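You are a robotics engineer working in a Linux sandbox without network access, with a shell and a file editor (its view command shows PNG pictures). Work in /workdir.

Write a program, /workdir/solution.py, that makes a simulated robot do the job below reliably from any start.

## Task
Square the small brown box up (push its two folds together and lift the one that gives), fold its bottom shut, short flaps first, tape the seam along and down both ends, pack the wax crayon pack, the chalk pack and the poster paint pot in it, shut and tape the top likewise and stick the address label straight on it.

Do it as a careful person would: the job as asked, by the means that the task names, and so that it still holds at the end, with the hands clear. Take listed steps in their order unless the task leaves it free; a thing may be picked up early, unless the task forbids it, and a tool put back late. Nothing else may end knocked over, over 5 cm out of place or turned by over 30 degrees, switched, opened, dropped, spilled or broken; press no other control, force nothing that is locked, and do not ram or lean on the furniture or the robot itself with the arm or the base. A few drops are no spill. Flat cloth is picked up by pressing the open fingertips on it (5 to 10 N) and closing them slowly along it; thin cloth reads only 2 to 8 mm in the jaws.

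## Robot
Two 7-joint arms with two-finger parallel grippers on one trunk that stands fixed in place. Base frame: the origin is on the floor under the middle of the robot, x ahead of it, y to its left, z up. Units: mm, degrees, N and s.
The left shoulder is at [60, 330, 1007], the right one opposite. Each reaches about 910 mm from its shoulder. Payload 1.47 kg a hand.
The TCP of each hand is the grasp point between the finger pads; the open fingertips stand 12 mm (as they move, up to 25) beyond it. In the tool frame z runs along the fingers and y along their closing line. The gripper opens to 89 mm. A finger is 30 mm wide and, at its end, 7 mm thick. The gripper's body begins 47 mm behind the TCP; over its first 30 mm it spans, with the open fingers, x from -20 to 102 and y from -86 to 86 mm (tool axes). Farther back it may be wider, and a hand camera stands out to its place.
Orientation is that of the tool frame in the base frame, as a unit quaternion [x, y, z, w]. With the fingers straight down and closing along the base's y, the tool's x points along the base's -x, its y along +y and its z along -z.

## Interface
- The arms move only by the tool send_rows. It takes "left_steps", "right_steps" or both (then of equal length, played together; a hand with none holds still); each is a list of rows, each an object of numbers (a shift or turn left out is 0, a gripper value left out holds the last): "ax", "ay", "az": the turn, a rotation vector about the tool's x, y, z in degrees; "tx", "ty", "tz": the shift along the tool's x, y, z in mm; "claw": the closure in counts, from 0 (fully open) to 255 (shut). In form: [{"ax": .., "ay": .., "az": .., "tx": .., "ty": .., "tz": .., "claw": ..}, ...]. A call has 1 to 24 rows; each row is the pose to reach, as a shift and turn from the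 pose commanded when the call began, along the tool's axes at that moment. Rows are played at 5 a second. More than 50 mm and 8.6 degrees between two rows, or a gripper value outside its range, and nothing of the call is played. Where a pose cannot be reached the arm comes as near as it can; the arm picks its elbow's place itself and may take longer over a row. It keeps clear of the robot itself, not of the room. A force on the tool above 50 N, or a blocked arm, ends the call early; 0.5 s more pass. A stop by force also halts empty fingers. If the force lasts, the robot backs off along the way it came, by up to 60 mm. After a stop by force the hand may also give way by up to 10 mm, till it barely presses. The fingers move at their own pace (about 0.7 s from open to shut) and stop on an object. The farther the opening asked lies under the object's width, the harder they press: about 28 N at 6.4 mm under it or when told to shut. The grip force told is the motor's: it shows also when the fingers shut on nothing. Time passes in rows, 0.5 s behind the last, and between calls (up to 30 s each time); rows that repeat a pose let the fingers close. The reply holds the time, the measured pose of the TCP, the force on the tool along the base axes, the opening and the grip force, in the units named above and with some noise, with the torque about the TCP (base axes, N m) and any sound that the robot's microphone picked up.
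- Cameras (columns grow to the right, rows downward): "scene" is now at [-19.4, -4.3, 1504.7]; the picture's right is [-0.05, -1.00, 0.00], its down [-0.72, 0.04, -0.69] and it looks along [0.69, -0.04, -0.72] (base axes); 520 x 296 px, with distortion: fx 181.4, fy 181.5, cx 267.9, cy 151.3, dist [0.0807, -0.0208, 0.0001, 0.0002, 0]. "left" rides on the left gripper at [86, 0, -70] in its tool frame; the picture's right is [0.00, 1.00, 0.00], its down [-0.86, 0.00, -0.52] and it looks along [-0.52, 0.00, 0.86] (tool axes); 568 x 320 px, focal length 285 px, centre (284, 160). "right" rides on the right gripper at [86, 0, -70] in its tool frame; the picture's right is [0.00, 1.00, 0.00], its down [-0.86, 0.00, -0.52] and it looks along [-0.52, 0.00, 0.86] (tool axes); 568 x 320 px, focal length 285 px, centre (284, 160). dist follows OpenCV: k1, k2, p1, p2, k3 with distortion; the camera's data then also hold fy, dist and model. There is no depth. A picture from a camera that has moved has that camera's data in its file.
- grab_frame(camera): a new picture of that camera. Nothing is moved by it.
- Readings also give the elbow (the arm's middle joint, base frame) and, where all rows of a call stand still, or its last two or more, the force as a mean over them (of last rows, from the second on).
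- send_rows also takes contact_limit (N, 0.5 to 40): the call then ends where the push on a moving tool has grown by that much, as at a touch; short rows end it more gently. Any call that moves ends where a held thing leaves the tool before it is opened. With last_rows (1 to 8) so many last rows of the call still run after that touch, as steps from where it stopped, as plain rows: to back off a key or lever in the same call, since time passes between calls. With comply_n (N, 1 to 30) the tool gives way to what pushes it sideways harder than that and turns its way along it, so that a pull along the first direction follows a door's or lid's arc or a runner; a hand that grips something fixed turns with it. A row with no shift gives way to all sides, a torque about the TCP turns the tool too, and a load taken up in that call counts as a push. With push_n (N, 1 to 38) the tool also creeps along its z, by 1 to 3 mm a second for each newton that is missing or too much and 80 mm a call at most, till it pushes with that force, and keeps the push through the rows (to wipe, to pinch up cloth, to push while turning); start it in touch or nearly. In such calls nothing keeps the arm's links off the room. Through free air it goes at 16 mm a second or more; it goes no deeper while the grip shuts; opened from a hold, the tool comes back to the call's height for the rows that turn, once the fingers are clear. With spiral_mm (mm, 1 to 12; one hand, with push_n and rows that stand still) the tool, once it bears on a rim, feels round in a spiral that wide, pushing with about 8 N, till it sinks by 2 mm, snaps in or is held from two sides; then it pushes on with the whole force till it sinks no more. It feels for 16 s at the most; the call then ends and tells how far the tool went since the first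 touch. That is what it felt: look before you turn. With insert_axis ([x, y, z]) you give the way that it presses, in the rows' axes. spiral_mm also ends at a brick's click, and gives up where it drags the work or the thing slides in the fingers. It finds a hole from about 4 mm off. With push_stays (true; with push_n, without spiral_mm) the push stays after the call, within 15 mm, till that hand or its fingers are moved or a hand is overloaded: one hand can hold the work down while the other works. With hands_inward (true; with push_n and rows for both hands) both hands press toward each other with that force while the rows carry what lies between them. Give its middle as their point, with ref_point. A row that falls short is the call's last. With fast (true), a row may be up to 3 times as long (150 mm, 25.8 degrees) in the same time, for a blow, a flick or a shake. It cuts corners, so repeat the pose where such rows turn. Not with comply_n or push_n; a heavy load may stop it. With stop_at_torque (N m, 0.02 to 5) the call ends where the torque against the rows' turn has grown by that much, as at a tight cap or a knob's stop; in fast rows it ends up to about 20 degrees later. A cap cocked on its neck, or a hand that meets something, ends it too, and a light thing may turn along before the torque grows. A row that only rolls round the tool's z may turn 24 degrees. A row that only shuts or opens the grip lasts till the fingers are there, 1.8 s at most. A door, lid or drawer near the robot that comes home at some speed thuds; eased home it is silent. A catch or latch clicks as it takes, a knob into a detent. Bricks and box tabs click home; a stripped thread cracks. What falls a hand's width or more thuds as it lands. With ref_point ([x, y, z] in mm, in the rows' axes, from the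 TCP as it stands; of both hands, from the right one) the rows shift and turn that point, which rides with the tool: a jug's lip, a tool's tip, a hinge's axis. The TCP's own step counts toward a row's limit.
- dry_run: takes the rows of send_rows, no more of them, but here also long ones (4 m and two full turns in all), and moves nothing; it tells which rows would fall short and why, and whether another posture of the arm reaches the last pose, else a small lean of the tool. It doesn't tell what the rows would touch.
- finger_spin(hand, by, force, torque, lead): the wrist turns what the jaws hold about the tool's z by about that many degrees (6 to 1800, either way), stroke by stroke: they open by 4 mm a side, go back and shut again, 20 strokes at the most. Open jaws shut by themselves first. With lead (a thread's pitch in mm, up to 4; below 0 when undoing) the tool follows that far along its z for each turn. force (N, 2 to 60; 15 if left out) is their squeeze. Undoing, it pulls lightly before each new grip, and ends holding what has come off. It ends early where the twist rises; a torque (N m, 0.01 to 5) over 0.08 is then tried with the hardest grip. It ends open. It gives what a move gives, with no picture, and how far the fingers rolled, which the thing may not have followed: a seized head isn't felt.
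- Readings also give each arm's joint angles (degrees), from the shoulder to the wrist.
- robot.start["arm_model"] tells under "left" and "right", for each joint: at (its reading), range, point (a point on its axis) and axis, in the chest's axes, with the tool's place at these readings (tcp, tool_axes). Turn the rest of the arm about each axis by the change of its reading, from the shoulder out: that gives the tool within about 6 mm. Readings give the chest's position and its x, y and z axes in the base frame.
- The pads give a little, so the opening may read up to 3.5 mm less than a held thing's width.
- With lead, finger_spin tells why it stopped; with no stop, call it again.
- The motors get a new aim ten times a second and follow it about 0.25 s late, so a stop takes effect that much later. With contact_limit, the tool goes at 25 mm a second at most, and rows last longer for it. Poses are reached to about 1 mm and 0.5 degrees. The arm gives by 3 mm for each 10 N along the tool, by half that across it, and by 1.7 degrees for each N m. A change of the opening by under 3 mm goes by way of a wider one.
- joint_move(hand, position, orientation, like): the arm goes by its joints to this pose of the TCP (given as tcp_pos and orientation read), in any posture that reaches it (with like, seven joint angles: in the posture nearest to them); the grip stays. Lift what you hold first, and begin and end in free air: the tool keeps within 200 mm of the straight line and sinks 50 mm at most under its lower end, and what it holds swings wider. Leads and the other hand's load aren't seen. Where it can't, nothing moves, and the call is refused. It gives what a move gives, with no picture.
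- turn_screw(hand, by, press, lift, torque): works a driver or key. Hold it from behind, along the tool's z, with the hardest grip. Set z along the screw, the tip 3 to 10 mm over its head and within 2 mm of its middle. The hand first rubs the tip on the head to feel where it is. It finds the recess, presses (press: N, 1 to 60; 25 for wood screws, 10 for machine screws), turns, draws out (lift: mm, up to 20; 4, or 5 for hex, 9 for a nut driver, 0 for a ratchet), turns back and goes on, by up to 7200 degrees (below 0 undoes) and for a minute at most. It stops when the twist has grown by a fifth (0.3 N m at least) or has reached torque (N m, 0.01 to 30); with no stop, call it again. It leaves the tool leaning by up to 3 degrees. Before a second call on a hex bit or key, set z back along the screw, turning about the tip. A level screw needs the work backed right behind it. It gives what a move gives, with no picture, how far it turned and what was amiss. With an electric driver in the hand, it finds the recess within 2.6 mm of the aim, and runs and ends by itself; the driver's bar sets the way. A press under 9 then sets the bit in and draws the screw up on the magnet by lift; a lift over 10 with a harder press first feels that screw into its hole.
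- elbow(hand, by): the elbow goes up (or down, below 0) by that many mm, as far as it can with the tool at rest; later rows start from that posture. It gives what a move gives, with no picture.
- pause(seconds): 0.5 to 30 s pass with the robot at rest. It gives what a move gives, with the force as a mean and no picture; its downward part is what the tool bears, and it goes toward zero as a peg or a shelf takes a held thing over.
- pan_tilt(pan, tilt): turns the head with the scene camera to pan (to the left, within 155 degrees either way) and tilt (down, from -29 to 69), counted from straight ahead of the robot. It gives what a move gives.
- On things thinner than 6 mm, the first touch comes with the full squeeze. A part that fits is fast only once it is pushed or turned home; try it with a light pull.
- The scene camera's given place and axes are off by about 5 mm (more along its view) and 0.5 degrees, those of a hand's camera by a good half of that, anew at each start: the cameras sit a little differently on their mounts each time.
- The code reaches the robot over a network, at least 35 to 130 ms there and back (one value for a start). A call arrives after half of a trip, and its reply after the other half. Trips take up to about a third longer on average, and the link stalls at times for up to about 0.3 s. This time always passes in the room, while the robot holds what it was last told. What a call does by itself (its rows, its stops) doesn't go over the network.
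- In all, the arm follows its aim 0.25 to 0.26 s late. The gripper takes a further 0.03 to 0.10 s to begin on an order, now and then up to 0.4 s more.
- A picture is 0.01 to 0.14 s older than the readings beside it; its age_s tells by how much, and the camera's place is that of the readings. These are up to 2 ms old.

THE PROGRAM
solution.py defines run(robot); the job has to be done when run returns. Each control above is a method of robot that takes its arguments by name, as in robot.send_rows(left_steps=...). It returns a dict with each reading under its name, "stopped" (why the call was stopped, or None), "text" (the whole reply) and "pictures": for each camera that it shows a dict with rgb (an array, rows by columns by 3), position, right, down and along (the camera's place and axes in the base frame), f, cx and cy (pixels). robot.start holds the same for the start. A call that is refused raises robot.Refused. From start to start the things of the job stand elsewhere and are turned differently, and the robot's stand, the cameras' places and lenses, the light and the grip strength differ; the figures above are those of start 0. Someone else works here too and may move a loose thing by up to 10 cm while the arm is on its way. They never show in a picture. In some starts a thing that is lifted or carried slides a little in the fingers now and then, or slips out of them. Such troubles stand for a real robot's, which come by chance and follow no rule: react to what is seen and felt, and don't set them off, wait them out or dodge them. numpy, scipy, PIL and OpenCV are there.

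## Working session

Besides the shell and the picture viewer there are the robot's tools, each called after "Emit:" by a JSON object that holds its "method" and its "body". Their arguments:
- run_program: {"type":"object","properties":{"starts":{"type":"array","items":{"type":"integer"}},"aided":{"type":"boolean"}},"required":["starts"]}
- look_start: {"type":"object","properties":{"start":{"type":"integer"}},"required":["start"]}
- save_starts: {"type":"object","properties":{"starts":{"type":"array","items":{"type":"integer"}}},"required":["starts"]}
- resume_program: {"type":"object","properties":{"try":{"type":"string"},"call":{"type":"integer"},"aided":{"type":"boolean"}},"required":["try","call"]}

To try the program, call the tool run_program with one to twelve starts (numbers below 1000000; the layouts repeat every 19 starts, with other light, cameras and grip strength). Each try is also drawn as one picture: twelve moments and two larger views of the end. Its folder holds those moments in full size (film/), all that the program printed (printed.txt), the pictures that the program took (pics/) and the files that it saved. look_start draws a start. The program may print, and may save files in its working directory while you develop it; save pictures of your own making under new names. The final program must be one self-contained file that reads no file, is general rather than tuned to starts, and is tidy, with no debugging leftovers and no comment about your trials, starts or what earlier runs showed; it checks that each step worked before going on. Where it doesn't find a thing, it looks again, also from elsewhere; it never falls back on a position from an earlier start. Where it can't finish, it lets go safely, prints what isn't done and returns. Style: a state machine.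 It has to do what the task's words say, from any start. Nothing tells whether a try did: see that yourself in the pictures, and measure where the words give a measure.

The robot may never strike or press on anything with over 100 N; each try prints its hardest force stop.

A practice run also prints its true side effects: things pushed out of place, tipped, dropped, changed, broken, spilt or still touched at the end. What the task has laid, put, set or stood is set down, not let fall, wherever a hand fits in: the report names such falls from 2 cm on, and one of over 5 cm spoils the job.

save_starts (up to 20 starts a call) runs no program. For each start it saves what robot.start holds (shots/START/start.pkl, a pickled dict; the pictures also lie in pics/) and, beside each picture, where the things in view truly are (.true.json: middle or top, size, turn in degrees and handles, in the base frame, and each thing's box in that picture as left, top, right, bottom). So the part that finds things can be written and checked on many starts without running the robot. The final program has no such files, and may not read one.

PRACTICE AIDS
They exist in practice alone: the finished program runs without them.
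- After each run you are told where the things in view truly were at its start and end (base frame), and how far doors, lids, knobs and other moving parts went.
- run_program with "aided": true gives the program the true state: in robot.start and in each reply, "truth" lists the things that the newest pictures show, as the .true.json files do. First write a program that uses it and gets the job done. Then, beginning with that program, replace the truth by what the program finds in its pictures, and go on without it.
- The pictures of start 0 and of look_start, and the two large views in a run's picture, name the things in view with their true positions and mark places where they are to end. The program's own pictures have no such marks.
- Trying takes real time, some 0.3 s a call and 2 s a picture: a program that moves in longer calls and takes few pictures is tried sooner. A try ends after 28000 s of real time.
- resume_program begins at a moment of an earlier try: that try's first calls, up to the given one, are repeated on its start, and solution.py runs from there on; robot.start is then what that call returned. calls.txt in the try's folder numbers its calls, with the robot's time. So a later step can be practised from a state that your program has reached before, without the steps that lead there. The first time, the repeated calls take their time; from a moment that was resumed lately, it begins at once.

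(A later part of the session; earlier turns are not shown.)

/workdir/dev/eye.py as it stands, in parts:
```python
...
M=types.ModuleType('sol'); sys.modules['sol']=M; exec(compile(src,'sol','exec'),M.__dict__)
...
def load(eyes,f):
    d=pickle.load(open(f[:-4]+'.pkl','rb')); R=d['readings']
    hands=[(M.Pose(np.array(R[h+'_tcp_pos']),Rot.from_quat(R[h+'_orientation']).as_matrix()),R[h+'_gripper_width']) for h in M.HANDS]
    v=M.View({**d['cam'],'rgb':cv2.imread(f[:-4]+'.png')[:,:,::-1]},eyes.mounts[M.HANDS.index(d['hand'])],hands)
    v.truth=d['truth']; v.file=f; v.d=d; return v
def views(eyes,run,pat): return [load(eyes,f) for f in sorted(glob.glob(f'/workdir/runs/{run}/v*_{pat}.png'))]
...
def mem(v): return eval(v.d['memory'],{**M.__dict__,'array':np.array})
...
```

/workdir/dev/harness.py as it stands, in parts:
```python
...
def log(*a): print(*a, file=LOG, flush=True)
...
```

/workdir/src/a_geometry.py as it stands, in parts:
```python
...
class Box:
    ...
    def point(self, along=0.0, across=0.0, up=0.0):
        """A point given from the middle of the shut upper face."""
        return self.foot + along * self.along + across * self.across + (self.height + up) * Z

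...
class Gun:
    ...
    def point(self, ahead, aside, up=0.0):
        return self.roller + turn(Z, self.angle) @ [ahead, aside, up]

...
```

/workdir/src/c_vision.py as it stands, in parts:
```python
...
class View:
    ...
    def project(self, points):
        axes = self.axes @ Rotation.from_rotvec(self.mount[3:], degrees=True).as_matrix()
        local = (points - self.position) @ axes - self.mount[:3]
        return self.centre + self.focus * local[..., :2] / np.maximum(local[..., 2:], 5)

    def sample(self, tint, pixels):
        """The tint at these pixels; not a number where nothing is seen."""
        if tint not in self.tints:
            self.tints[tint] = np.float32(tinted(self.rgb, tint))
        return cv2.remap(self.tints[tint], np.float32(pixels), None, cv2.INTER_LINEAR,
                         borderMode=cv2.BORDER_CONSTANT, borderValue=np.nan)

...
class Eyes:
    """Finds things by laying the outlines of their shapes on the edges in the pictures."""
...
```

View /workdir/m.png

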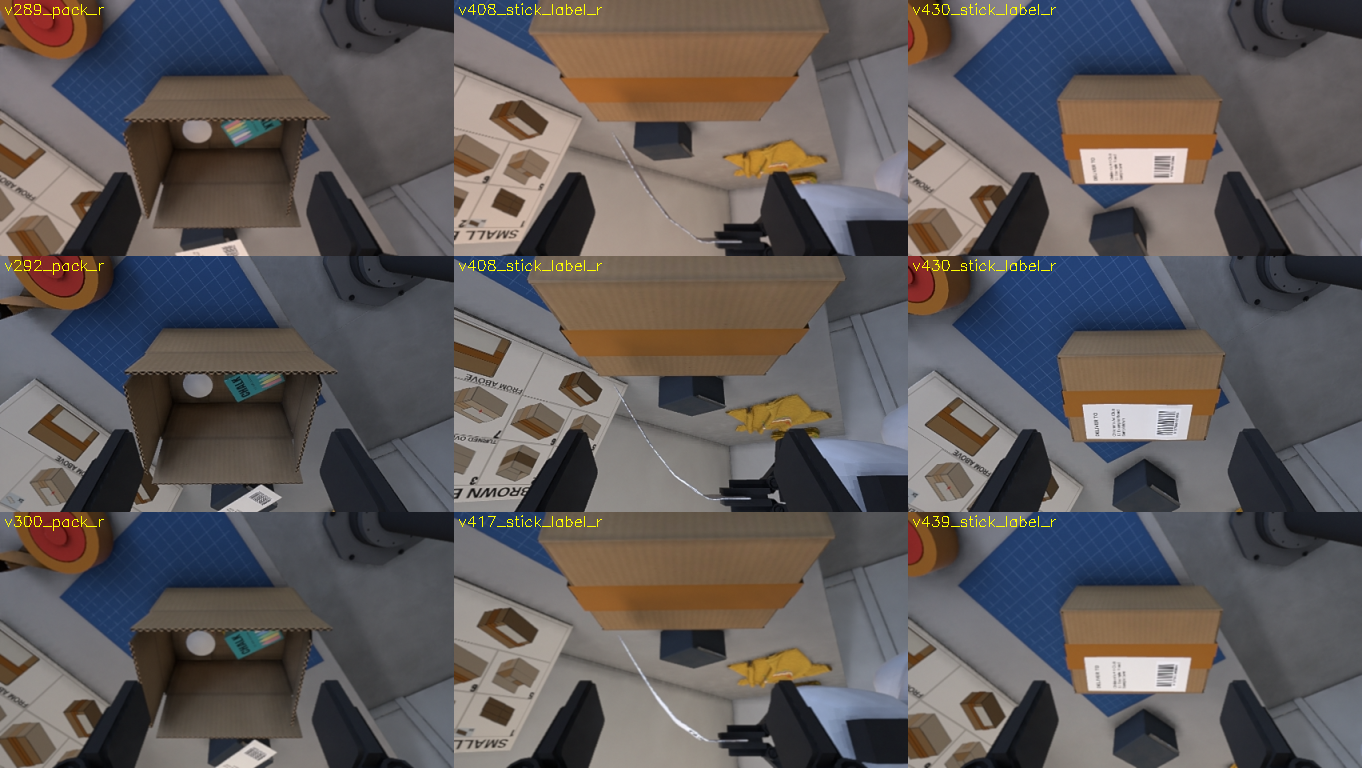

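```bash
cd /workdir; grep -A22 -m1 "===== fetch" runs/064_start104/log.txt | sed -E 's/\| box.* rw=90//; s/box\[.*//' | sed -n '8,22p' | cut -c1-330; grep -A22 -m1 "===== pack" runs/064_start100/log.txt | sed -E 's/\| box.*t90//; s/box\[.*//; s/ [a-z]b=90//g; s/rw=9.//' | sed -n '2,14p' | cut -c1-130
```

```text
200 L1352 t492 |l 590 330 1060 F -1 -0 -1 w89 J 1 10 -1 90 0 80 -0 
201 L1353 t493 |r 556 -349 1048 F 0 -0 0 w89 J 23 3 -26 100 2 76 124 
202 L1354 t498 |r 568 -216 985 F -1 -1 0 w89 J 24 9 -13 103 2 68 15 
203 L1354 t504 |r 577 -94 979 F 0 1 0 w89 J 25 19 -1 90 -0 71 -84 
204 L1354 t507 |r 578 -61 871 F 1 0 -0 w89 J 26 27 2 96 -1 57 -111 | 
205 LOOK v205_fetch_r 
205 SEE wax crayon pack sup 1.00 600 -78 730 a-40.6  err 0.9 -0.8 0.4 cpu 0.0
206 L1353 t508 |l 590 330 1060 F 0 0 0 w89 J 1 10 -1 90 0 80 -0 | 
207 L1354 t512 |l 586 18 934 F 1 16 7 w88 J 18 20 14 101 -2 46 -2 |(r F -1 -16 -8) | 
208 L1354 t512 |l 585 16 934 F 1 14 8 w88 J 17 20 14 101 -2 46 -2 |(r F -2 -15 -8) | 
!!!!! TROUBLE 208 [1354] a pose was out of reach
===== free_hands 208
209 L811 t514 |l 581 8 939 F -4 9 13 w21 J 18 20 14 101 -2 46 -1 |(r F 4 -8 -12) | 
210 L811 t515 |r 579 -70 862 F 3 -9 -12 w20 J 24 28 2 97 -0 56 -112 |(l F -5 8 14) | 
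===== fetch 210
212 L1415 t516 |r 620 -126 987 F 0 0 -1 w55 J 27 24 -8 82 3 74 -23  bt=-9 ft=-10 lt=12
213 L1415 t518 |r 637 -238 988 F -0 -0 -0 w55 J 23 22 -18 85 6 73 12  bt=-9 ft=-10 lt=12
214 L1416 t519 |r 636 -237 967 F -0 1 0 w55 J 23 23 -17 88 7 70 11  bt=-9 ft=-10 lt=12
215 L1417 t528 |r 618 -223 771 F -0 -1 0 w55 J 24 35 -15 104 13 43 9  bt=-9 ft=-10 lt=12 TOUCH
216 L1419 t529 |r 618 -223 771 F -0 -0 1 w60 J 24 35 -15 104 13 43 9  bt=-9 ft=-10 lt=12
217 L1421 t530 |r 617 -224 792 F 1 -0 1 w60 J 25 32 -16 104 12 45 10  bt=-9 ft=-10 lt=12
218 L1422 t532 |r 617 -224 792 F -0 0 0 w20 J 25 32 -16 104 12 45 10  bt=-9 ft=-10 lt=12
219 L1423 t534 |r 637 -234 986 F -1 0 -1 w20 J 24 23 -18 85 7 73 12  bt=-9 ft=-10 lt=12
220 L1424 t539 |r 569 -319 1044 F 0 -0 0 w20 J 30 6 -31 98 4 77 118  bt=-9 ft=-10 lt=12
221 L1424 t541 |r 565 -326 1047 F 0 -0 0 w20 J 30 6 -31 98 3 77 125  bt=-9 ft=-10 lt=12
222 L1425 t542 |r 565 -324 1047 F 0 1 -1 w89 J 30 6 -31 98 3 77 125  bt=-9 ft=-10 lt=12
223 LOOK v223_pack_r 
223 SEE box sup 0.91 633 -234 732 a53.1 shear -1.0 flaps -0 12 -13 -9 err 1.4 -0.5 0.1 0.1 cpu 0.2
```

```bash
cd /workdir; dev/py - <<'E'
import glob,re
for f in sorted(glob.glob('/workdir/runs/*/log.txt')):
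    L=open(f).read().split('\n'); st=''
    for i,l in enumerate(L):
        if l.startswith('====='): st=l.split()[1]
        if ('left the tool' in l and st in('fetch','pack','pass_on','take_gun','lay_gun','stand_up','take_label') or 'thud' in l):
            c=lambda s:re.sub(r' J( -?\d+){7}| L\d+|\|\(.*?\)|box\[.*?t\d+|\b[a-z]{2}=-?\d+ ?','',s)[:120]
            p=[x for x in L[i-4:i] if ' |r ' in x or ' |l ' in x]
            print(f.split('/')[3],st,'::',c(p[-1])[:50] if p else '','=>',c(l))
E
```

```text
041_start0 turn_over :: 163 t354 |l 514 -68 900 F -0 -0 -0 w18 |   => 164 t356 |l 428 60 1002 F 0 1 -0 w18 |  heard: thud
042_start0 take_gun :: 91 t223 |r 676 -564 759 F 1 0 3 w22  |   => 92 t226 |r 677 -566 829 F -0 -0 -1 w0  |  STOP stopped in row 8 (right hand): the held thing left the tool; the commande
045_start0 pack :: 183 t430 |r 602 16 842 F -0 -1 -1 w55 |   => 184 t432 |r 606 -0 984 F 1 -1 0 w0 |  heard: thud STOP stopped in row 11 (right hand): the held thing left the tool; the
047_start23 fetch :: 266 t653 |r 658 -17 784 F 1 0 0 w48 |   => 267 t656 |r 627 -45 867 F -1 1 1 w0 |  STOP stopped in row 8 (right hand): the held thing left the tool; the commanded p
```

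```bash
cd /workdir; cat dev/eye.py | head -30; cat > dev/t3.py <<'E'
from eye import *
import glob,re
for run in sys.argv[1:]:
    e=M.Eyes(); L=open(f'/workdir/runs/{run}/log.txt').read().split('\n')
    for i,l in enumerate(L):
        if l.startswith('===== tape'):
            n=[re.search(r'v\d+_take_gun_r',x).group() for x in L[i-9:i] if 'LOOK' in x][-2:]
            im=[cv2.GaussianBlur(np.float32(cv2.imread(f'/workdir/runs/{run}/{x}.png')[:,:,::-1]),(0,0),.8) for x in n]
            m=[(x[...,0]-x[...,1]>2*abs(x[...,1]-x[...,2])+15) for x in im]
            c=[np.argwhere(x[:270]).mean(0) for x in m]
            print(run,'xor %.2f'%((m[0]^m[1]).sum()/m[0].sum()),'area %.2f'%(m[1].sum()/m[0].sum()),(c[1]-c[0]).round(),re.search(r'\d\.\d\d',L[i-1]).group() if 'seat' in L[i-1] else '')
    V=views(e,run,'check_tape')
    for k in range(0,len(V)-2,3):
        m=mem(V[k+2]); e.mounts[:]=m['mounts']; box=m['job']['box']; out=''
        for name,v,pts in (('far',V[k+2],[(-113.5,h) for h in (-60,-45,-30,-10)]),('top',V[k],[(s,0) for s in (-100,0,100)]),('near',V[k],[(113.5,h) for h in (-10,-30,-45,-60)])):
            out+=' '+name
            for s,h in pts:
                a=np.arange(-60,61,1.); t=v.sample('brown',v.project(np.array([[box.point(s,x,h) for x in a]])))[0]
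                base=np.nanmedian(t[abs(a)>42]); mid=np.nanmedian(t[abs(a)<8]); on=a[t>(base+mid)/2]
                out+=' %.1f'%(mid-base)+('@%.0f'%np.median(on) if mid-base>.3 else '')
        print('  ',out)
E
dev/py dev/t3.py 064_start{96,97,99,100,101,102,103,104}; grep -h "gripper_force" /dev/null; for s in 96 97 99 100 101 102 103 104; do dev/py -c "
import pickle,glob
print(pickle.load(open(sorted(glob.glob('/workdir/runs/064_start$s/v1*take_gun*pkl'))[-1],'rb'))['readings']['right_gripper_force'],end=' ')"; done
```

```text
import sys,glob,pickle,types,time,numpy as np,cv2
from scipy.spatial.transform import Rotation as Rot
src=''.join(open(f).read() for f in sorted(glob.glob('/workdir/src/[a-d]_*.py')))
M=types.ModuleType('sol'); sys.modules['sol']=M; exec(compile(src,'sol','exec'),M.__dict__)
np.set_printoptions(precision=1,suppress=True,linewidth=190)
X,Y,Z=M.X,M.Y,M.Z
def load(eyes,f):
    d=pickle.load(open(f[:-4]+'.pkl','rb')); R=d['readings']
    hands=[(M.Pose(np.array(R[h+'_tcp_pos']),Rot.from_quat(R[h+'_orientation']).as_matrix()),R[h+'_gripper_width']) for h in M.HANDS]
    v=M.View({**d['cam'],'rgb':cv2.imread(f[:-4]+'.png')[:,:,::-1]},eyes.mounts[M.HANDS.index(d['hand'])],hands)
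    v.truth=d['truth']; v.file=f; v.d=d; return v
def views(eyes,run,pat): return [load(eyes,f) for f in sorted(glob.glob(f'/workdir/runs/{run}/v*_{pat}.png'))]
def merged(vs):
    T={}
    for v in vs: T.update(v.truth)
    return T
def mem(v): return eval(v.d['memory'],{**M.__dict__,'array':np.array})
def t_tube(T):
    t=T['small brown box']; th=[T[n]['now'] for n in ('small brown box right wall','small brown box left wall') if n in T]+[180-T[n]['now'] for n in('small brown box back wall',) if n in T]
    return M.Tube(M.at_height(np.array(t['centre'])-112*M.heading(t['yaw']),732),t['yaw']+90,th[0] if th else 2)
def t_gun(T):
    t=T['red tape gun']; return M.Gun(M.at_height(np.array(t['centre'])+M.turn(Z,t['yaw'])@[143.5,-50,0],759),t['yaw'])
def t_thing(T,n):
    t=T[n]; return M.Thing(n,M.at_height(t['centre'],t['foot_top_z'][0]+(n==M.LABEL)),M.wrap(t['yaw']+90,180),M.SIZES[n])
def t_box(T,prior):
    t=T['small brown box']; a=t['yaw']+90; pre='small brown box '
    th=[T[pre+n]['now'] for n in('right wall','left wall') if pre+n in T]+[180-T[pre+n]['now'] for n in('back wall',) if pre+n in T]
    s=1 if prior.bottom_up else -1; shear=s*(th[0]-90) if th else prior.shear
    names=dict(far='right',near='left',left='back' if s>0 else 'front',right='front' if s>0 else 'back')
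    flaps={k:T.get(pre+v+(' bottom flap' if s>0 else ' top flap'),{'now':prior.flaps[k]})['now'] for k,v in names.items()}
064_start96 xor 0.03 area 0.99 [-1.  0.] 0.25
064_start97 xor 0.04 area 0.97 [ 2. -6.] 0.23
064_start97 xor 0.03 area 0.98 [ 1. -4.] 0.19
064_start99 xor 0.02 area 1.01 [-1.  2.] 0.24
064_start100 xor 0.02 area 1.00 [ 1. -1.] 0.22
064_start100 xor 0.03 area 0.99 [ 0. -3.] 0.24
064_start101 xor 0.02 area 0.99 [-1. -1.] 0.31
064_start101 xor 0.02 area 0.99 [-0. -1.] 0.29
064_start102 xor 0.03 area 1.00 [-1.  1.] 0.30
064_start103 xor 0.04 area 0.99 [-0. -1.] 0.41
064_start104 xor 0.06 area 0.94 [-3. -4.] 0.23
27.5 25.1 28.1 27.9 27.5 27.7 28.0 23.2 
```

```bash
cd /workdir && wc -l src/*.py dev/*.py && cat src/a_geometry.py
```

```text
   419 src/a_geometry.py
   153 src/b_arms.py
   187 src/c_vision.py
   732 src/d_job.py
    11 dev/build.py
     7 dev/cache.py
    20 dev/e1.py
    18 dev/e10.py
    19 dev/e11.py
    15 dev/e12.py
    23 dev/e13.py
    25 dev/e14.py
    23 dev/e15.py
    20 dev/e16.py
    22 dev/e17.py
    25 dev/e18.py
    25 dev/e19.py
    17 dev/e2.py
    25 dev/e20.py
    22 dev/e21.py
    26 dev/e22.py
    27 dev/e23.py
    25 dev/e24.py
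    18 dev/e25.py
    27 dev/e3.py
    16 dev/e4.py
    15 dev/e5.py
    10 dev/e6.py
    15 dev/e7.py
    33 dev/e8.py
    29 dev/e9.py
   183 dev/explore_lib.py
    55 dev/eye.py
     6 dev/f1.py
    15 dev/f2.py
    28 dev/f3.py
     2 dev/f4.py
    15 dev/f5.py
    34 dev/fitctl.py
    24 dev/g.py
    27 dev/hand.py
   102 dev/harness.py
    21 dev/ikscan.py
    16 dev/k1.py
    16 dev/k2.py
    38 dev/kin.py
     6 dev/load.py
   144 dev/mock.py
    12 dev/mont.py
    47 dev/scan.py
     6 dev/sub.py
    21 dev/t1.py
     4 dev/t2.py
    21 dev/t3.py
    30 dev/tab.py
    12 dev/tp.py
    25 dev/vis.py
    38 dev/x1.py
    18 dev/x2.py
    18 dev/x3.py
    22 dev/x4.py
    48 dev/x5.py
  3103 total
"""Square up, tape, fill, shut and label a small cardboard box with two arms.

The job is a state machine (class Job). Arms moves the hands, Eyes finds the things in the
pictures of the two hand cameras. Units: mm, degrees and N, in the robot's base frame.
"""
import functools
import itertools
import re
from collections import Counter
from dataclasses import dataclass, field, replace
from typing import NamedTuple

import cv2
import numpy as np
from scipy.optimize import least_squares
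from scipy.spatial.transform import Rotation

HANDS = ("left", "right")
X, Y, Z = np.eye(3)


class Trouble(Exception):
    """A step did not work out."""


def need(condition, complaint):
    if not condition:
        raise Trouble(complaint)


# ---------------------------------------------------------------- geometry

def sin(angle):
    return np.sin(np.radians(angle))


def cos(angle):
    return np.cos(np.radians(angle))


def wrap(angle, period=360.0):
    return (angle + period / 2) % period - period / 2


def norm(vector):
    return float(np.linalg.norm(vector))


def unit(vector):
    return np.asarray(vector, float) / norm(vector)


def heading(angle):
    return np.array([cos(angle), sin(angle), 0.0])


def bearing(vector):
    return float(np.degrees(np.arctan2(vector[1], vector[0])))


def at_height(point, z):
    return np.array([point[0], point[1], z], float)


def turn(axis, angle):
    return Rotation.from_rotvec(unit(axis) * np.radians(angle)).as_matrix()


def frame(z, x):
    """Tool axes: fingers along z, the camera's side as near to x as can be."""
    z = unit(z)
    x = unit(x - z * (x @ z))
    return np.column_stack([x, np.cross(z, x), z])


def upright(angle, tilt=0.0):
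    """Fingers down, the camera toward the heading, the fingers tilted that way too."""
    return frame(-Z, heading(angle)) @ turn(Y, tilt)


class Pose(NamedTuple):
    p: np.ndarray
    R: np.ndarray

    def shifted(self, shift):
        return Pose(self.p + shift, self.R)

    def backed(self, distance):
        return self.shifted(-distance * self.R[:, 2])

    def at_height(self, z):
        return Pose(at_height(self.p, z), self.R)

    def turn_to(self, other):
        return Rotation.from_matrix(self.R.T @ other.R).as_rotvec(degrees=True)

    def toward(self, other, share):
        part = Rotation.from_rotvec(share * self.turn_to(other), degrees=True).as_matrix()
        return Pose(self.p + share * (other.p - self.p), self.R @ part)


# ---------------------------------------------------------------- the robot's shape

FULL_OPENING = 89.0
SHOULDERS = {"left": np.array([60.0, 330.0, 1007.0]), "right": np.array([60.0, -330.0, 1007.0])}
EASY_SPAN = 622.0
CAMERA_PLACE = np.array([86.0, 0.0, -70.0])
CAMERA_AXES = np.column_stack([Y, unit([-0.856, 0, -0.517]), unit([-0.517, 0, 0.856])])


def span(hand, pose):
    """The shortest distance from shoulder to wrist centre with which the arm gets to the pose."""
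    offset = pose.backed(247).p - SHOULDERS[hand]
    along = offset @ pose.R[:, 2]
    return float(np.hypot(np.sqrt(offset @ offset - along ** 2) - 76, along))


def finger_length(opening):
    """How far the fingertips stand beyond the TCP."""
    return float(np.sqrt(57 ** 2 - (opening / 2 - 7) ** 2) - 30.6)


def hand_blocks(opening):
    """The hand as blocks in its tool frame, each given by two opposite corners."""
    tip, half = finger_length(opening), opening / 2
    knuckle = np.interp(opening, [0, 53, FULL_OPENING], [52, 75, 88])
    finger = np.array([[(-15, half, tip - 44), (15, half + 6.5, tip)],
                       [(-10, half + 6.5, tip - 46), (10, half + 13, tip - 10)],
                       [(-14, half + 8, tip - 62), (14, (half + 18 + knuckle) / 2, tip - 46)],
                       [(-14, 10, tip - 88), (14, knuckle, tip - 62)]])
    rest = np.array([[(-22, -52, -100), (32, 52, -47)], [(-55, -20, -120), (-22, 20, -82)],
                     [(75, -22, -98), (112, 22, -66)], [(-44, -48, -300), (44, 48, -100)]])
    return np.concatenate([finger, finger * [1, -1, 1], rest])


@functools.cache
def hand_points(opening):
    """Points all over the hand, in its tool frame."""
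    points = []
    for low, high in hand_blocks(opening):
        counts = np.minimum(np.abs(high - low) // 14 + 2, 7).astype(int)
        points += itertools.product(*map(np.linspace, low, high, counts))
    return np.array(points)


def fingertips_at(point, R, opening=0.0):
    """The pose with the middle between the fingertips at the point."""
    return Pose(np.asarray(point, float), R).backed(finger_length(opening))


def touching(point, R, direction):
    """The pose in which the shut fingertips, pushing along the direction, meet a face at the point."""
    x, y, z = np.abs(R.T @ direction)
    lead = max(15 * x + 6.5 * y, 10 * x + 13 * y - 10 * z)
    return fingertips_at(point - lead * direction, R)


def looking(eye, target, angle):
    """The pose in which the hand's camera, on the hand's side toward the heading, faces a target."""
    along = unit(np.subtract(target, eye))
    right = heading(angle - 90)
    right = unit(right - along * (right @ along))
    R = np.column_stack([right, np.cross(along, right), along]) @ CAMERA_AXES.T
    return Pose(eye - R @ CAMERA_PLACE, R)


def reachable(hand, poses, spare=0.0):
    """The first of the poses that the arm reaches with ease."""
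    pose = next((pose for pose in poses if span(hand, pose) < EASY_SPAN - spare), None)
    need(pose, f"the {hand} hand cannot reach far enough")
    return pose


def within_reach(hand, pose, spare=0.0):
    """The pose, drawn toward the shoulder as far as the arm needs."""
    inward = unit(at_height(SHOULDERS[hand] - pose.p, 0))
    return reachable(hand, (pose.shifted(step * inward) for step in range(0, 900, 5)), spare)


def view_from_above(hand, target, height, angle):
    """A view of the target from that far above it, as nearly straight down as the arm can."""
    inward = unit(at_height(SHOULDERS[hand] - target, 0))
    return reachable(hand, (looking(target + height * Z + step * inward, target, angle) for step in range(0, 900, 15)))


# ---------------------------------------------------------------- the things
# Each kind tells its shape, as convex solids with a tint, how far it may differ from a good
# guess (SPREAD, for each argument of varied) and which turns to try on a poor one (TURNS).

TABLE = 730.0                           # height of the table top
CARD = 3.5                              # thickness of the cardboard
FLAP = 76.0                             # from a flap's crease to its edge
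HALF_LENGTH, HALF_WIDTH = 111.75, 76.75  # from the box's middle to the middles of its walls
TUBE = 253.0                            # from flap edge to flap edge
SHUT_HEIGHT = 105.0                     # of the box with both sides shut
ROLLER = 12.0                           # radius of the tape gun's roller
WORKING_TILT = -15                      # of the fingers on the gun's handle; aslant they bear more torque
FLOOR = 8.0                             # thickness of the shut bottom
CRAYONS, CHALK, POT = "wax crayon pack", "chalk pack", "poster paint pot"
LABEL, FEEDER, MAT, ROLL = "address label", "label feeder", "mat", "tape roll"
SIZES = {CRAYONS: (95, 55, 22), CHALK: (86, 48, 36), POT: (48, 48, 56),
         LABEL: (167, 72.5, 0), FEEDER: (118, 120, 75), MAT: (320, 420, 2)}
TINTS = {CRAYONS: "yellow", CHALK: "teal", POT: "white", LABEL: "white", MAT: "blue"}


def rectangle(length, width):
    return np.array([[1, 1, 0], [-1, 1, 0], [-1, -1, 0], [1, -1, 0]]) * [length / 2, width / 2, 0]


def circle(diameter):
    angles = np.arange(0, 360, 15)
    return np.column_stack([cos(angles), sin(angles), 0 * angles]) * diameter / 2


def swept(points, *shifts):
    """The corners of the solid that the points fill when moved by all mixes of the shifts."""
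    for shift in shifts:
        points = np.vstack([points, points + shift])
    return points


def card(middle, half_edge, way):
    """The corners of a piece of cardboard that runs some way from the middle of one edge."""
    through = CARD * unit(np.cross(half_edge, way))
    return swept(middle - half_edge - through / 2, 2 * half_edge, through, way)


@dataclass
class Thing:
    """A block on the table: the middle of its foot, the heading of its length, its size."""
    name: str
    foot: np.ndarray
    angle: float
    size: tuple

    SPREAD = (30, 30, 20)
    TURNS = property(lambda self: (0,) if self.name in (POT, MAT) else range(-84, 96, 12))

    def varied(self, x, y, angle):
        return replace(self, foot=self.foot + [x, y, 0], angle=self.angle + angle)

    def shape(self):
        if self.name == POT:
            return [("white", self.top + circle(self.size[0]))]
        outline = self.foot + rectangle(*self.size[:2]) @ turn(Z, self.angle).T
        return [(TINTS[self.name], swept(outline, self.size[2] * Z))]

    @property
    def middle(self):
        return self.foot

    @property
    def top(self):
        return self.foot + self.size[2] * Z

    def distance(self, points):
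        half = np.array(self.size) / 2
        outside = np.abs((points - self.foot - half[2] * Z) @ turn(Z, self.angle)) - half
        if self.name in (POT, ROLL):
            outside[:, :2] = [[0, -np.inf]] + (np.hypot(*(outside + half)[:, :2].T) - half[0])[:, None]
        gaps = np.linalg.norm(np.maximum(outside, 0), axis=1) + np.minimum(outside.max(axis=1), 0)
        return float(gaps.min())


@dataclass
class Tube:
    """The box on its side: its left fold, the heading of its folds, and how far it is opened."""
    fold: np.ndarray
    angle: float
    opened: float = 2.0

    name = "box"
    SPREAD = property(lambda self: (30, 30, 20, 15)[:3 + (self.opened > 10)])
    TURNS = range(-45, 46, 5)

    def varied(self, x, y, angle, opened=0.0):
        fold = self.middle + [x, y, 0] + 187 * heading(self.angle + angle + 90)
        return Tube(fold, self.angle + angle, self.opened + opened)

    def shape(self):
        away, wall = heading(self.angle), 150 * (cos(self.opened) * self.right + sin(self.opened) * Z)
        return [("brown", swept(self.fold - length / 2 * away + inset * self.right,
                                length * away, (224 - 2 * inset) * self.right, wall, 2 * CARD * Z))
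                for length, inset in ((TUBE - 2 * FLAP, 0), (TUBE, 4))]

    @property
    def right(self):
        return heading(self.angle - 90)

    @property
    def middle(self):
        return self.fold + 187 * self.right


@dataclass
class Box:
    """The standing box. Its seam runs along `along`, from the far end to the near end.

    The upper flaps are "far" and "near" (short), "left" and "right" (long); 90 degrees is shut.
    """
    foot: np.ndarray
    angle: float
    bottom_up: bool
    shear: float = 0.0
    flaps: dict = field(default_factory=lambda: dict.fromkeys(("far", "near", "left", "right"), 0.0))

    name = "box"
    TURNS = range(-30, 31, 6)

    @property
    def SPREAD(self):
        return (30, 30, 10, 8 if self.shear else 2, *(20 if folded < 60 else 1 for folded in self.flaps.values()))

    def varied(self, x, y, angle, shear=0.0, *folds):
        flaps = {**self.flaps, **{flap: self.flaps[flap] + fold for flap, fold in zip(self.flaps, folds)}}
        return Box(self.foot + [x, y, 0], self.angle + angle, self.bottom_up, self.shear + shear, flaps)

    def shape(self):
        walls, lower_flaps, upper_flaps = [], [], []
        for flap, folded in self.flaps.items():
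            crease, inward = self.crease(flap)
            if flap in ("far", "near"):
                half, inward = HALF_WIDTH - CARD / 2, turn(Z, self.shear) @ inward
            else:
                half = HALF_LENGTH - CARD / 2
                crease = crease - (inward @ self.across) * HALF_WIDTH * sin(self.shear) * self.along
            edge, top = np.cross(Z, inward), self.point()[2]
            walls.append(card(at_height(crease, top - 2), half * edge, (4 - SHUT_HEIGHT) * Z))
            lower_flaps.append(card(at_height(crease, self.foot[2] + top - 2 - crease[2]), (half - 3) * edge, FLAP * Z))
            upper_flaps.append(card(crease, (half - 3) * edge, FLAP * (inward * sin(folded) + Z * cos(folded))))
        return [("brown", solid) for solid in [np.vstack(walls), *[np.vstack(lower_flaps)] * self.bottom_up, *upper_flaps]]

    @property
    def middle(self):
        return self.foot

    @property
    def along(self):
        return heading(self.angle + 90)

    @property
    def across(self):
        return heading(self.angle)

    @property
    def height(self):
        return SHUT_HEIGHT + (74 if self.bottom_up else 0)

    def point(self, along=0.0, across=0.0, up=0.0):
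        """A point given from the middle of the shut upper face."""
        return self.foot + along * self.along + across * self.across + (self.height + up) * Z

    def crease(self, flap, offset=0.0):
        """A point on the flap's crease, and the level direction in which the flap shuts."""
        if flap in ("far", "near"):
            side = 1 if flap == "near" else -1
            shift = offset * heading(self.angle + self.shear)
            return self.point(side * HALF_LENGTH, 0, -6) + shift, -side * self.along
        side = 1 if flap == "left" else -1
        return self.point(offset, side * HALF_WIDTH * cos(self.shear), -2), -side * self.across

    def on_flap(self, flap, folded, radius, offset=0.0):
        """A point on the flap's outer face, and the directions out along the flap and into it."""
        crease, inward = self.crease(flap, offset)
        out = inward * sin(folded) + Z * cos(folded)
        into = inward * cos(folded) - Z * sin(folded)
        return crease + radius * out - CARD / 2 * into, out, into

    def leaning(self, along, across, camera):
        """Fingers down, the wrist leaning by these angles, the camera toward a direction."""
        lean = np.tan(np.radians([along, across]))
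        return frame(-Z - lean[0] * self.along - lean[1] * self.across, camera)

    def block(self):
        return Thing("box", self.foot, self.angle + 90, (245, 185, self.height + FLAP))


@dataclass
class Gun:
    """The tape gun on its side: its roller's middle and the heading from handle to roller."""
    roller: np.ndarray
    angle: float

    name = "tape gun"
    SPREAD = (30, 30, 20)
    TURNS = range(-48, 49, 8)

    def varied(self, x, y, angle):
        roller = self.middle + [x, y, 0] + turn(Z, self.angle + angle) @ [140, -40, 0]
        return Gun(roller, self.angle + angle)

    def shape(self):
        handle, hub = self.point(-229.5, 33, -10) + rectangle(132, 20.5) @ turn(Z, self.angle).T, self.point(-106.7, 60, 27)
        return [("red", swept(handle, 25 * Z)), ("orange", swept(hub + circle(107), -54 * Z)), ("hub", hub + circle(75))]

    @property
    def middle(self):
        return self.point(-140, 40)

    def point(self, ahead, aside, up=0.0):
        return self.roller + turn(Z, self.angle) @ [ahead, aside, up]

    @staticmethod
    def grasp(tilt):
        """The hand's pose on the handle, in the gun's own frame."""
        return Pose(np.array([-178 + min(tilt, 0) / 2, 33, 1 + min(abs(tilt), 16) / 4.5]), upright(0, tilt))

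    def hand(self, grasp, up=0.0, roll=0.0):
        """The pose of the hand that holds the gun lifted from here and rolled about its length."""
        R = turn(Z, self.angle) @ turn(X, roll)
        return Pose(self.point(0, 0, up + 29 * (cos(roll) - 1) + ROLLER * sin(roll)) + R @ grasp.p, R @ grasp.R)

    def tilt_needed(self):
        tilts = (WORKING_TILT, 0, 10, 20, 30)
        return next((tilt for tilt in tilts if span("right", self.hand(self.grasp(tilt)).backed(45)) < EASY_SPAN + 4), 40)

    def blocks(self):
        return [Thing(ROLL, self.point(-106.7, 60, -29), self.angle, (108, 108, 60)),
                Thing("gun", self.point(-135, 20, -29), self.angle, (310, 70, 50))]
```

```bash
cd /workdir && cat src/b_arms.py
```

```text
# ---------------------------------------------------------------- moving

class Arms:
    """Moves the hands through poses of the base frame and keeps the newest readings."""

    ROWS = 24

    def __init__(self, robot):
        self.robot = robot
        self.readings = dict(robot.start)
        self.aim = {hand: self.pose(hand) for hand in HANDS}
        self.carrying = set()
        self.heard = []

    def call(self, control, **arguments):
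        try:
            reply = getattr(self.robot, control)(**arguments)
        except self.robot.Refused as refusal:
            raise Trouble(f"{control} was refused: {refusal}") from refusal
        self.readings.update(reply)
        for sounds in re.findall(r"heard: (.*)", reply.get("text", "")):
            self.heard += re.findall(r"\w+", sounds)
        return reply

    def pose(self, hand):
        R = Rotation.from_quat(self.readings[hand + "_orientation"]).as_matrix()
        return Pose(np.array(self.readings[hand + "_tcp_pos"], float), R)

    def force(self, hand):
        return np.array(self.readings[hand + "_contact_force"], float)

    def opening(self, hand):
        return float(self.readings[hand + "_gripper_width"])

    def picture(self, hand):
        return self.call("grab_frame", camera=hand)["pictures"][hand]

    def rest(self, seconds=0.5):
        self.call("pause", seconds=seconds)

    def move(self, left=None, right=None, openings=None, step=40.0, swing=7.5, gently=False,
             touch=None, loaded=False, push=None):
        """Go straight through the poses (one or a list for each hand); True if a touch ended it.

        openings gives a hand one opening, or one for each of its poses. A loaded move goes on
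        from the pose last aimed at, and so keeps the push that the hand has. push is a force
        that the one moving hand keeps up on its way.
        """
        goals = {hand: [poses] if isinstance(poses, Pose) else list(poses)
                 for hand, poses in zip(HANDS, (left, right)) if poses is not None}
        if not loaded:
            self.aim.update({hand: self.pose(hand) for hand in goals})
        stages = []
        for i in range(max(map(len, goals.values()))):
            stage = {}
            for hand, poses in goals.items():
                wanted = np.atleast_1d((openings or {}).get(hand, np.nan))
                stage[hand] = poses[min(i, len(poses) - 1)], wanted[min(i, len(wanted) - 1)]
            stages.append(stage)
        options = {"contact_limit": touch} if touch else {}
        rows, hitches = self.rows_through(stages, step, swing, gently), 0
        while rows:
            if push is not None:
                options = self.pushing(*goals, push)
            reply = self.send(rows[:self.ROWS], **options)
            why = reply["stopped"] or ""
            if not why and "out of reach" not in reply["text"]:
                self.aim.update({hand: pose for hand, (pose, _) in rows[:self.ROWS][-1].items()})
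                rows = rows[self.ROWS:]
                continue
            self.aim.update({hand: self.pose(hand) for hand in goals})
            if "as much as" in why:
                return True
            self.excuse(why, reply["text"], hitches)
            hitches += 1
            done = int(re.search(r"row (\d+)", why or reply["text"]).group(1))
            rows = self.rows_through(rows[min(done, len(rows) - 1):], step, swing, False)
        return False

    def pushing(self, hand, force):
        return {"push_n": norm(force), "insert_axis": [float(value) for value in unit(force) @ self.aim[hand].R]}

    def excuse(self, why, text, hitches):
        """Let a move go on after a stop that did no harm."""
        if not why:
            short = re.search(r"short by ([\d.]+) mm and ([\d.]+) degrees", text)
            need(short and float(short.group(1)) < 12 and float(short.group(2)) < 5 and hitches < 3,
                 "a pose was out of reach")
            return
        need("left the tool" in why and hitches < 3, why.split(";")[0])
        for hand in self.carrying:
            need(f"{hand} hand" not in why or self.opening(hand) > 2, f"the {hand} hand lost its load")

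    def rows_through(self, stages, step, swing, gently):
        """Cut the way through the stages into rows."""
        rows, start = [], dict(self.aim)
        for stage in stages:
            length = max(max(norm(pose.p - start[hand].p) / step, norm(start[hand].turn_to(pose)) / swing)
                         for hand, (pose, _) in stage.items())
            count = max(1, int(np.ceil(length * (np.pi / 2 if gently else 1))))
            for share in np.arange(1, count + 1) / count:
                share = (1 - cos(180 * share)) / 2 if gently else share
                rows.append({hand: (start[hand].toward(pose, share), opening)
                             for hand, (pose, opening) in stage.items()})
            start = {hand: pose for hand, (pose, _) in stage.items()}
        return rows

    def send(self, rows, **options):
        for hand in rows[0]:
            aim, steps = self.aim[hand], []
            for pose, opening in (row[hand] for row in rows):
                values = [*(aim.R.T @ (pose.p - aim.p)), *aim.turn_to(pose)]
                steps.append(dict(zip(("tx", "ty", "tz", "ax", "ay", "az"), map(float, values))))
                if not np.isnan(opening):
                    steps[-1]["claw"] = float(np.clip(255 * (1 - opening / FULL_OPENING), 0, 255))
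            options[hand + "_steps"] = steps
        return self.call("send_rows", **options)

    def go(self, hand, poses, opening=np.nan, **options):
        """Move one hand."""
        return self.move(**{hand: poses}, openings={hand: opening}, **options)

    def shift(self, hand, shift, **options):
        return self.go(hand, self.pose(hand).shifted(shift), **options)

    def grip(self, hand, opening):
        """Set the fingers (0 squeezes) and tell the opening they came to."""
        self.carrying.discard(hand)
        self.go(hand, self.aim[hand], opening, loaded=True)
        return self.opening(hand)

    def press(self, hand, force, rows=8):
        """Push down with this force, and go on pushing till the hand is moved."""
        for _ in range(4):
            reply = self.send([{hand: (self.aim[hand], np.nan)}] * rows, push_stays=True, **self.pushing(hand, -force * Z))
            self.aim[hand] = self.pose(hand)
            if not reply["stopped"] and self.force(hand)[2] > 0.7 * force:
                return
        raise Trouble(f"the {hand} hand found nothing to press on")

    def lower_elbow(self, hand, height):
        self.call("elbow", hand=hand, by=float(height - self.readings[hand + "_elbow"][2]))
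        need(self.readings[hand + "_elbow"][2] < height + 25, f"the {hand} elbow did not come down")

    def swing(self, hand, pose, joints):
        """Go by the joints to a pose in free air, in the posture nearest to these joint angles."""
        reply = self.call("joint_move", hand=hand, position=[float(value) for value in pose.p],
                          orientation=[float(value) for value in Rotation.from_matrix(pose.R).as_quat()],
                          like=list(joints))
        self.aim[hand] = self.pose(hand)
        need(not reply["stopped"] and norm(self.aim[hand].p - pose.p) < 15, f"the {hand} arm was held up")
```

```bash
cd /workdir && cat src/c_vision.py
```

```text
# ---------------------------------------------------------------- seeing

def tinted(rgb, tint):
    """How much each pixel has of the tint; it drops by about 1 across a clear edge."""
    total = rgb.sum(axis=-1) + 12
    red, green, blue = np.moveaxis(rgb, -1, 0) / total
    return {"brown": lambda: (red - blue) / 0.14,
            "orange": lambda: np.maximum(red - blue, 0) / 0.22,
            "blue": lambda: (blue - red) / 0.25,
            "yellow": lambda: np.maximum(green - blue, 0.06) / 0.25,
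            "teal": lambda: np.maximum(green - red, 0) * (green > 0.85 * blue) / 0.12,
            "red": lambda: (red - green) / 0.25,
            "hub": lambda: (red - green) / 0.15,
            "white": lambda: np.log(rgb.min(axis=-1) + 4) / 0.3}[tint]()


class Outline(NamedTuple):
    """Spots on a shape's outline in one view, each at a share of the way between two corners."""
    first: np.ndarray
    second: np.ndarray
    share: np.ndarray
    outward: np.ndarray
    tint: np.ndarray

    def points(self, shape):
        corners = np.vstack([solid for _, solid in shape])
        return corners[self.first] + self.share[:, None] * (corners[self.second] - corners[self.first])


class View:
    """A picture of a hand camera, with the hands blanked out."""

    def __init__(self, picture, mount, hands):
        self.position = np.array(picture["position"], float)
        self.axes = np.column_stack([picture[axis] for axis in ("right", "down", "along")])
        self.focus, self.centre = picture["f"], np.array([picture["cx"], picture["cy"]]) - 0.5
        self.mount = mount              # how the camera sits off its stated place: shift and turn
        self.rgb = cv2.GaussianBlur(np.float32(picture["rgb"]), (0, 0), 0.8)
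        self.tints = {}
        hidden = np.zeros(self.rgb.shape[:2], np.uint8)
        for pose, opening in hands:
            for low, high in hand_blocks(opening):
                corners = swept(low, *np.diag(high - low)) @ pose.R.T + pose.p
                if ((corners - self.position) @ self.axes[:, 2]).min() > 15:
                    cv2.fillConvexPoly(hidden, cv2.convexHull(np.int32(self.project(corners))), 1)
        self.rgb[cv2.dilate(hidden, np.ones((11, 11))) > 0] = np.nan

    def project(self, points):
        axes = self.axes @ Rotation.from_rotvec(self.mount[3:], degrees=True).as_matrix()
        local = (points - self.position) @ axes - self.mount[:3]
        return self.centre + self.focus * local[..., :2] / np.maximum(local[..., 2:], 5)

    def sample(self, tint, pixels):
        """The tint at these pixels; not a number where nothing is seen."""
        if tint not in self.tints:
            self.tints[tint] = np.float32(tinted(self.rgb, tint))
        return cv2.remap(self.tints[tint], np.float32(pixels), None, cv2.INTER_LINEAR,
                         borderMode=cv2.BORDER_CONSTANT, borderValue=np.nan)

    def outline(self, shape, pitch):
        """Spots that many pixels apart, wherever no solid of the same tint or a later one is in the way."""
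        pixels = [self.project(solid) for _, solid in shape]
        hulls = [cv2.convexHull(np.float32(corners), returnPoints=False)[:, 0] for corners in pixels]
        rims = [corners[hull] for corners, hull in zip(pixels, hulls)]
        sides = [np.roll(rim, -1, axis=0) - rim for rim in rims]
        lengths = [np.linalg.norm(side, axis=1) + 1e-9 for side in sides]
        normals = [side[:, ::-1] * [1, -1] / length[:, None] for side, length in zip(sides, lengths)]
        spots, first_corner = [], 0
        for i, (tint, solid) in enumerate(shape):
            ends = np.cumsum(lengths[i])
            way = np.linspace(0, ends[-1], int(np.clip(ends[-1] / pitch, 4, 300)), endpoint=False) + 1e-6
            side = np.minimum(np.searchsorted(ends, way), len(ends) - 1)
            share = 1 - (ends[side] - way) / lengths[i][side]
            beside = rims[i][side] + share[:, None] * sides[i][side] + 1.5 * normals[i][side]
            free = np.ones(len(way), bool)
            for j, (other, _) in enumerate(shape):
                if j > i or j < i and other == tint:
                    depth = ((beside[:, None] - rims[j]) * normals[j]).sum(axis=2).max(axis=1)
                    free &= depth > (0 if other == tint else 4)
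            side, corners = side[free], first_corner + hulls[i]
            spots.append((corners[side], np.roll(corners, -1)[side], share[free], normals[i][side], np.full(len(side), tint)))
            first_corner += len(solid)
        return Outline(*map(np.concatenate, zip(*spots)))

    def profiles(self, outline, pixels):
        """The tints at pixels given for each spot of the outline."""
        values = np.full(pixels.shape[:2], np.nan)
        for tint in set(outline.tint):
            values[outline.tint == tint] = self.sample(tint, pixels[outline.tint == tint])
        return values

    def edges(self, shape, reach):
        """The outline, and for each spot: whether it is seen, and the edge's pixel and clarity."""
        outline = self.outline(shape, 5)
        pixels = self.project(outline.points(shape))
        offsets = np.arange(-reach - 2, reach + 2.1, 0.5)
        profiles = self.profiles(outline, pixels[:, None] + offsets[:, None] * outline.outward[:, None])
        drops = profiles[:, :-6] - profiles[:, 6:]
        peaks = (drops[:, 1:-1] >= drops[:, :-2]) & (drops[:, 1:-1] > drops[:, 2:])
        clarity, offsets = np.where(peaks, np.clip(drops[:, 1:-1], 0, 1), 0), offsets[4:-4]
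        best = np.argmax(clarity * (1 - 0.3 * np.abs(offsets) / reach), axis=1)
        seen = ~np.isnan(drops[:, len(offsets) // 2 + 1])
        return outline, seen, pixels + offsets[best, None] * outline.outward, clarity[np.arange(len(best)), best] * seen


class Eyes:
    """Finds things by laying the outlines of their shapes on the edges in the pictures."""

    MOUNT_SPREAD = (3, 3, 4, 0.3, 0.3, 0.3)

    def __init__(self):
        self.mounts = np.zeros((2, 6))

    def view(self, arms, hand):
        picture = arms.picture(hand)
        return View(picture, self.mounts[HANDS.index(hand)], [(arms.pose(side), arms.opening(side)) for side in HANDS])

    def fit(self, views, things, calibrate=False, reaches=(12, 8, 5, 3, 2)):
        """The things, moved to fit the views best; calibrating, the cameras' mounts are fitted too."""
        spreads = [thing.SPREAD for thing in things] + [2 * self.MOUNT_SPREAD] * calibrate
        spread, cuts = np.concatenate(spreads), np.cumsum([len(part) for part in spreads])

        def varied(values):
            parts = np.split(values * spread, cuts)
            if calibrate:
                self.mounts[:] = parts[len(things)].reshape(2, 6)
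            return [thing.varied(*part) for thing, part in zip(things, parts)]

        def shape(values):
            return [solid for thing in varied(values) for solid in thing.shape()]

        def misfits(values):
            now = shape(values)
            return np.concatenate([
                ((view.project(outline.points(now)) - pixels) * outline.outward).sum(axis=1) * (clarity > 0.25) * clarity
                for view, (outline, _, pixels, clarity) in zip(views, found)] + [2 * values])

        values = np.zeros(len(spread))
        if calibrate:
            values[-12:] = self.mounts.ravel() / spread[-12:]
        for reach in reaches:
            found = [view.edges(shape(values), reach) for view in views]
            values = least_squares(misfits, values, loss="cauchy", f_scale=reach / 3, max_nfev=6).x
        return varied(values)

    @staticmethod
    def support(views, thing):
        """Which share of the thing's outline lies on edges; what no view shows half of counts less."""
        found = [view.edges(thing.shape(), 2)[1::2] for view in views]
        shown = max(seen.mean() for seen, _ in found)
        return sum((clarity > 0.35).sum() for _, clarity in found) / max(1, sum(seen.sum() for seen, _ in found)) * min(1, shown / 0.5)

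    @staticmethod
    def candidates(views, guess, extent, turns):
        """The likeliest places within the extent (x and y) around a guess, the best first."""
        tiles = [np.linspace(-half, half, 2 * int(np.ceil(half / 90)) + 1)[1::2] for half in extent]
        steps = [np.arange(-half / len(tile), half / len(tile) + 1, 6) for half, tile in zip(extent, tiles)]
        shifts = np.array(list(itertools.product(*steps, [0])))
        found = []
        for x, y, angle in itertools.product(*tiles, turns):
            shape, scores = guess.varied(x, y, angle).shape(), np.zeros(len(shifts))
            for view in views:
                outline = view.outline(shape, 12)
                pixels = view.project(outline.points(shape)[:, None] + shifts)
                inside, outside = (view.profiles(outline, pixels + side * outline.outward[:, None]) for side in (-4, 4))
                scores += np.nansum(np.clip(inside - outside, -1, 1), axis=0) / max(1, len(pixels))
            found.append((scores.max(), *(shifts[scores.argmax(), :2] + [x, y]), angle))
        return [guess.varied(*place) for _, *place in sorted(found, reverse=True)]

    def best_fit(self, views, guess, extent):
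        """The support and the fit of the thing, sought near the guess and then within the extent."""
        fits = []
        for within, turns in (((24, 24), (0,)), (extent, guess.TURNS)):
            for start in self.candidates(views, guess, within, turns)[:3]:
                fit = self.fit(views, [start])[0]
                fits.append((self.support(views, fit), fit))
            best = max(fits, key=lambda pair: pair[0])
            if best[0] > 0.78:
                break
        return best

    def find(self, views, guess, extent=(140, 140)):
        """The thing as the views show it, or None."""
        support, fit = self.best_fit(views, guess, extent)
        return fit if support > (0.58 if guess.name == "box" else 0.68) else None
```

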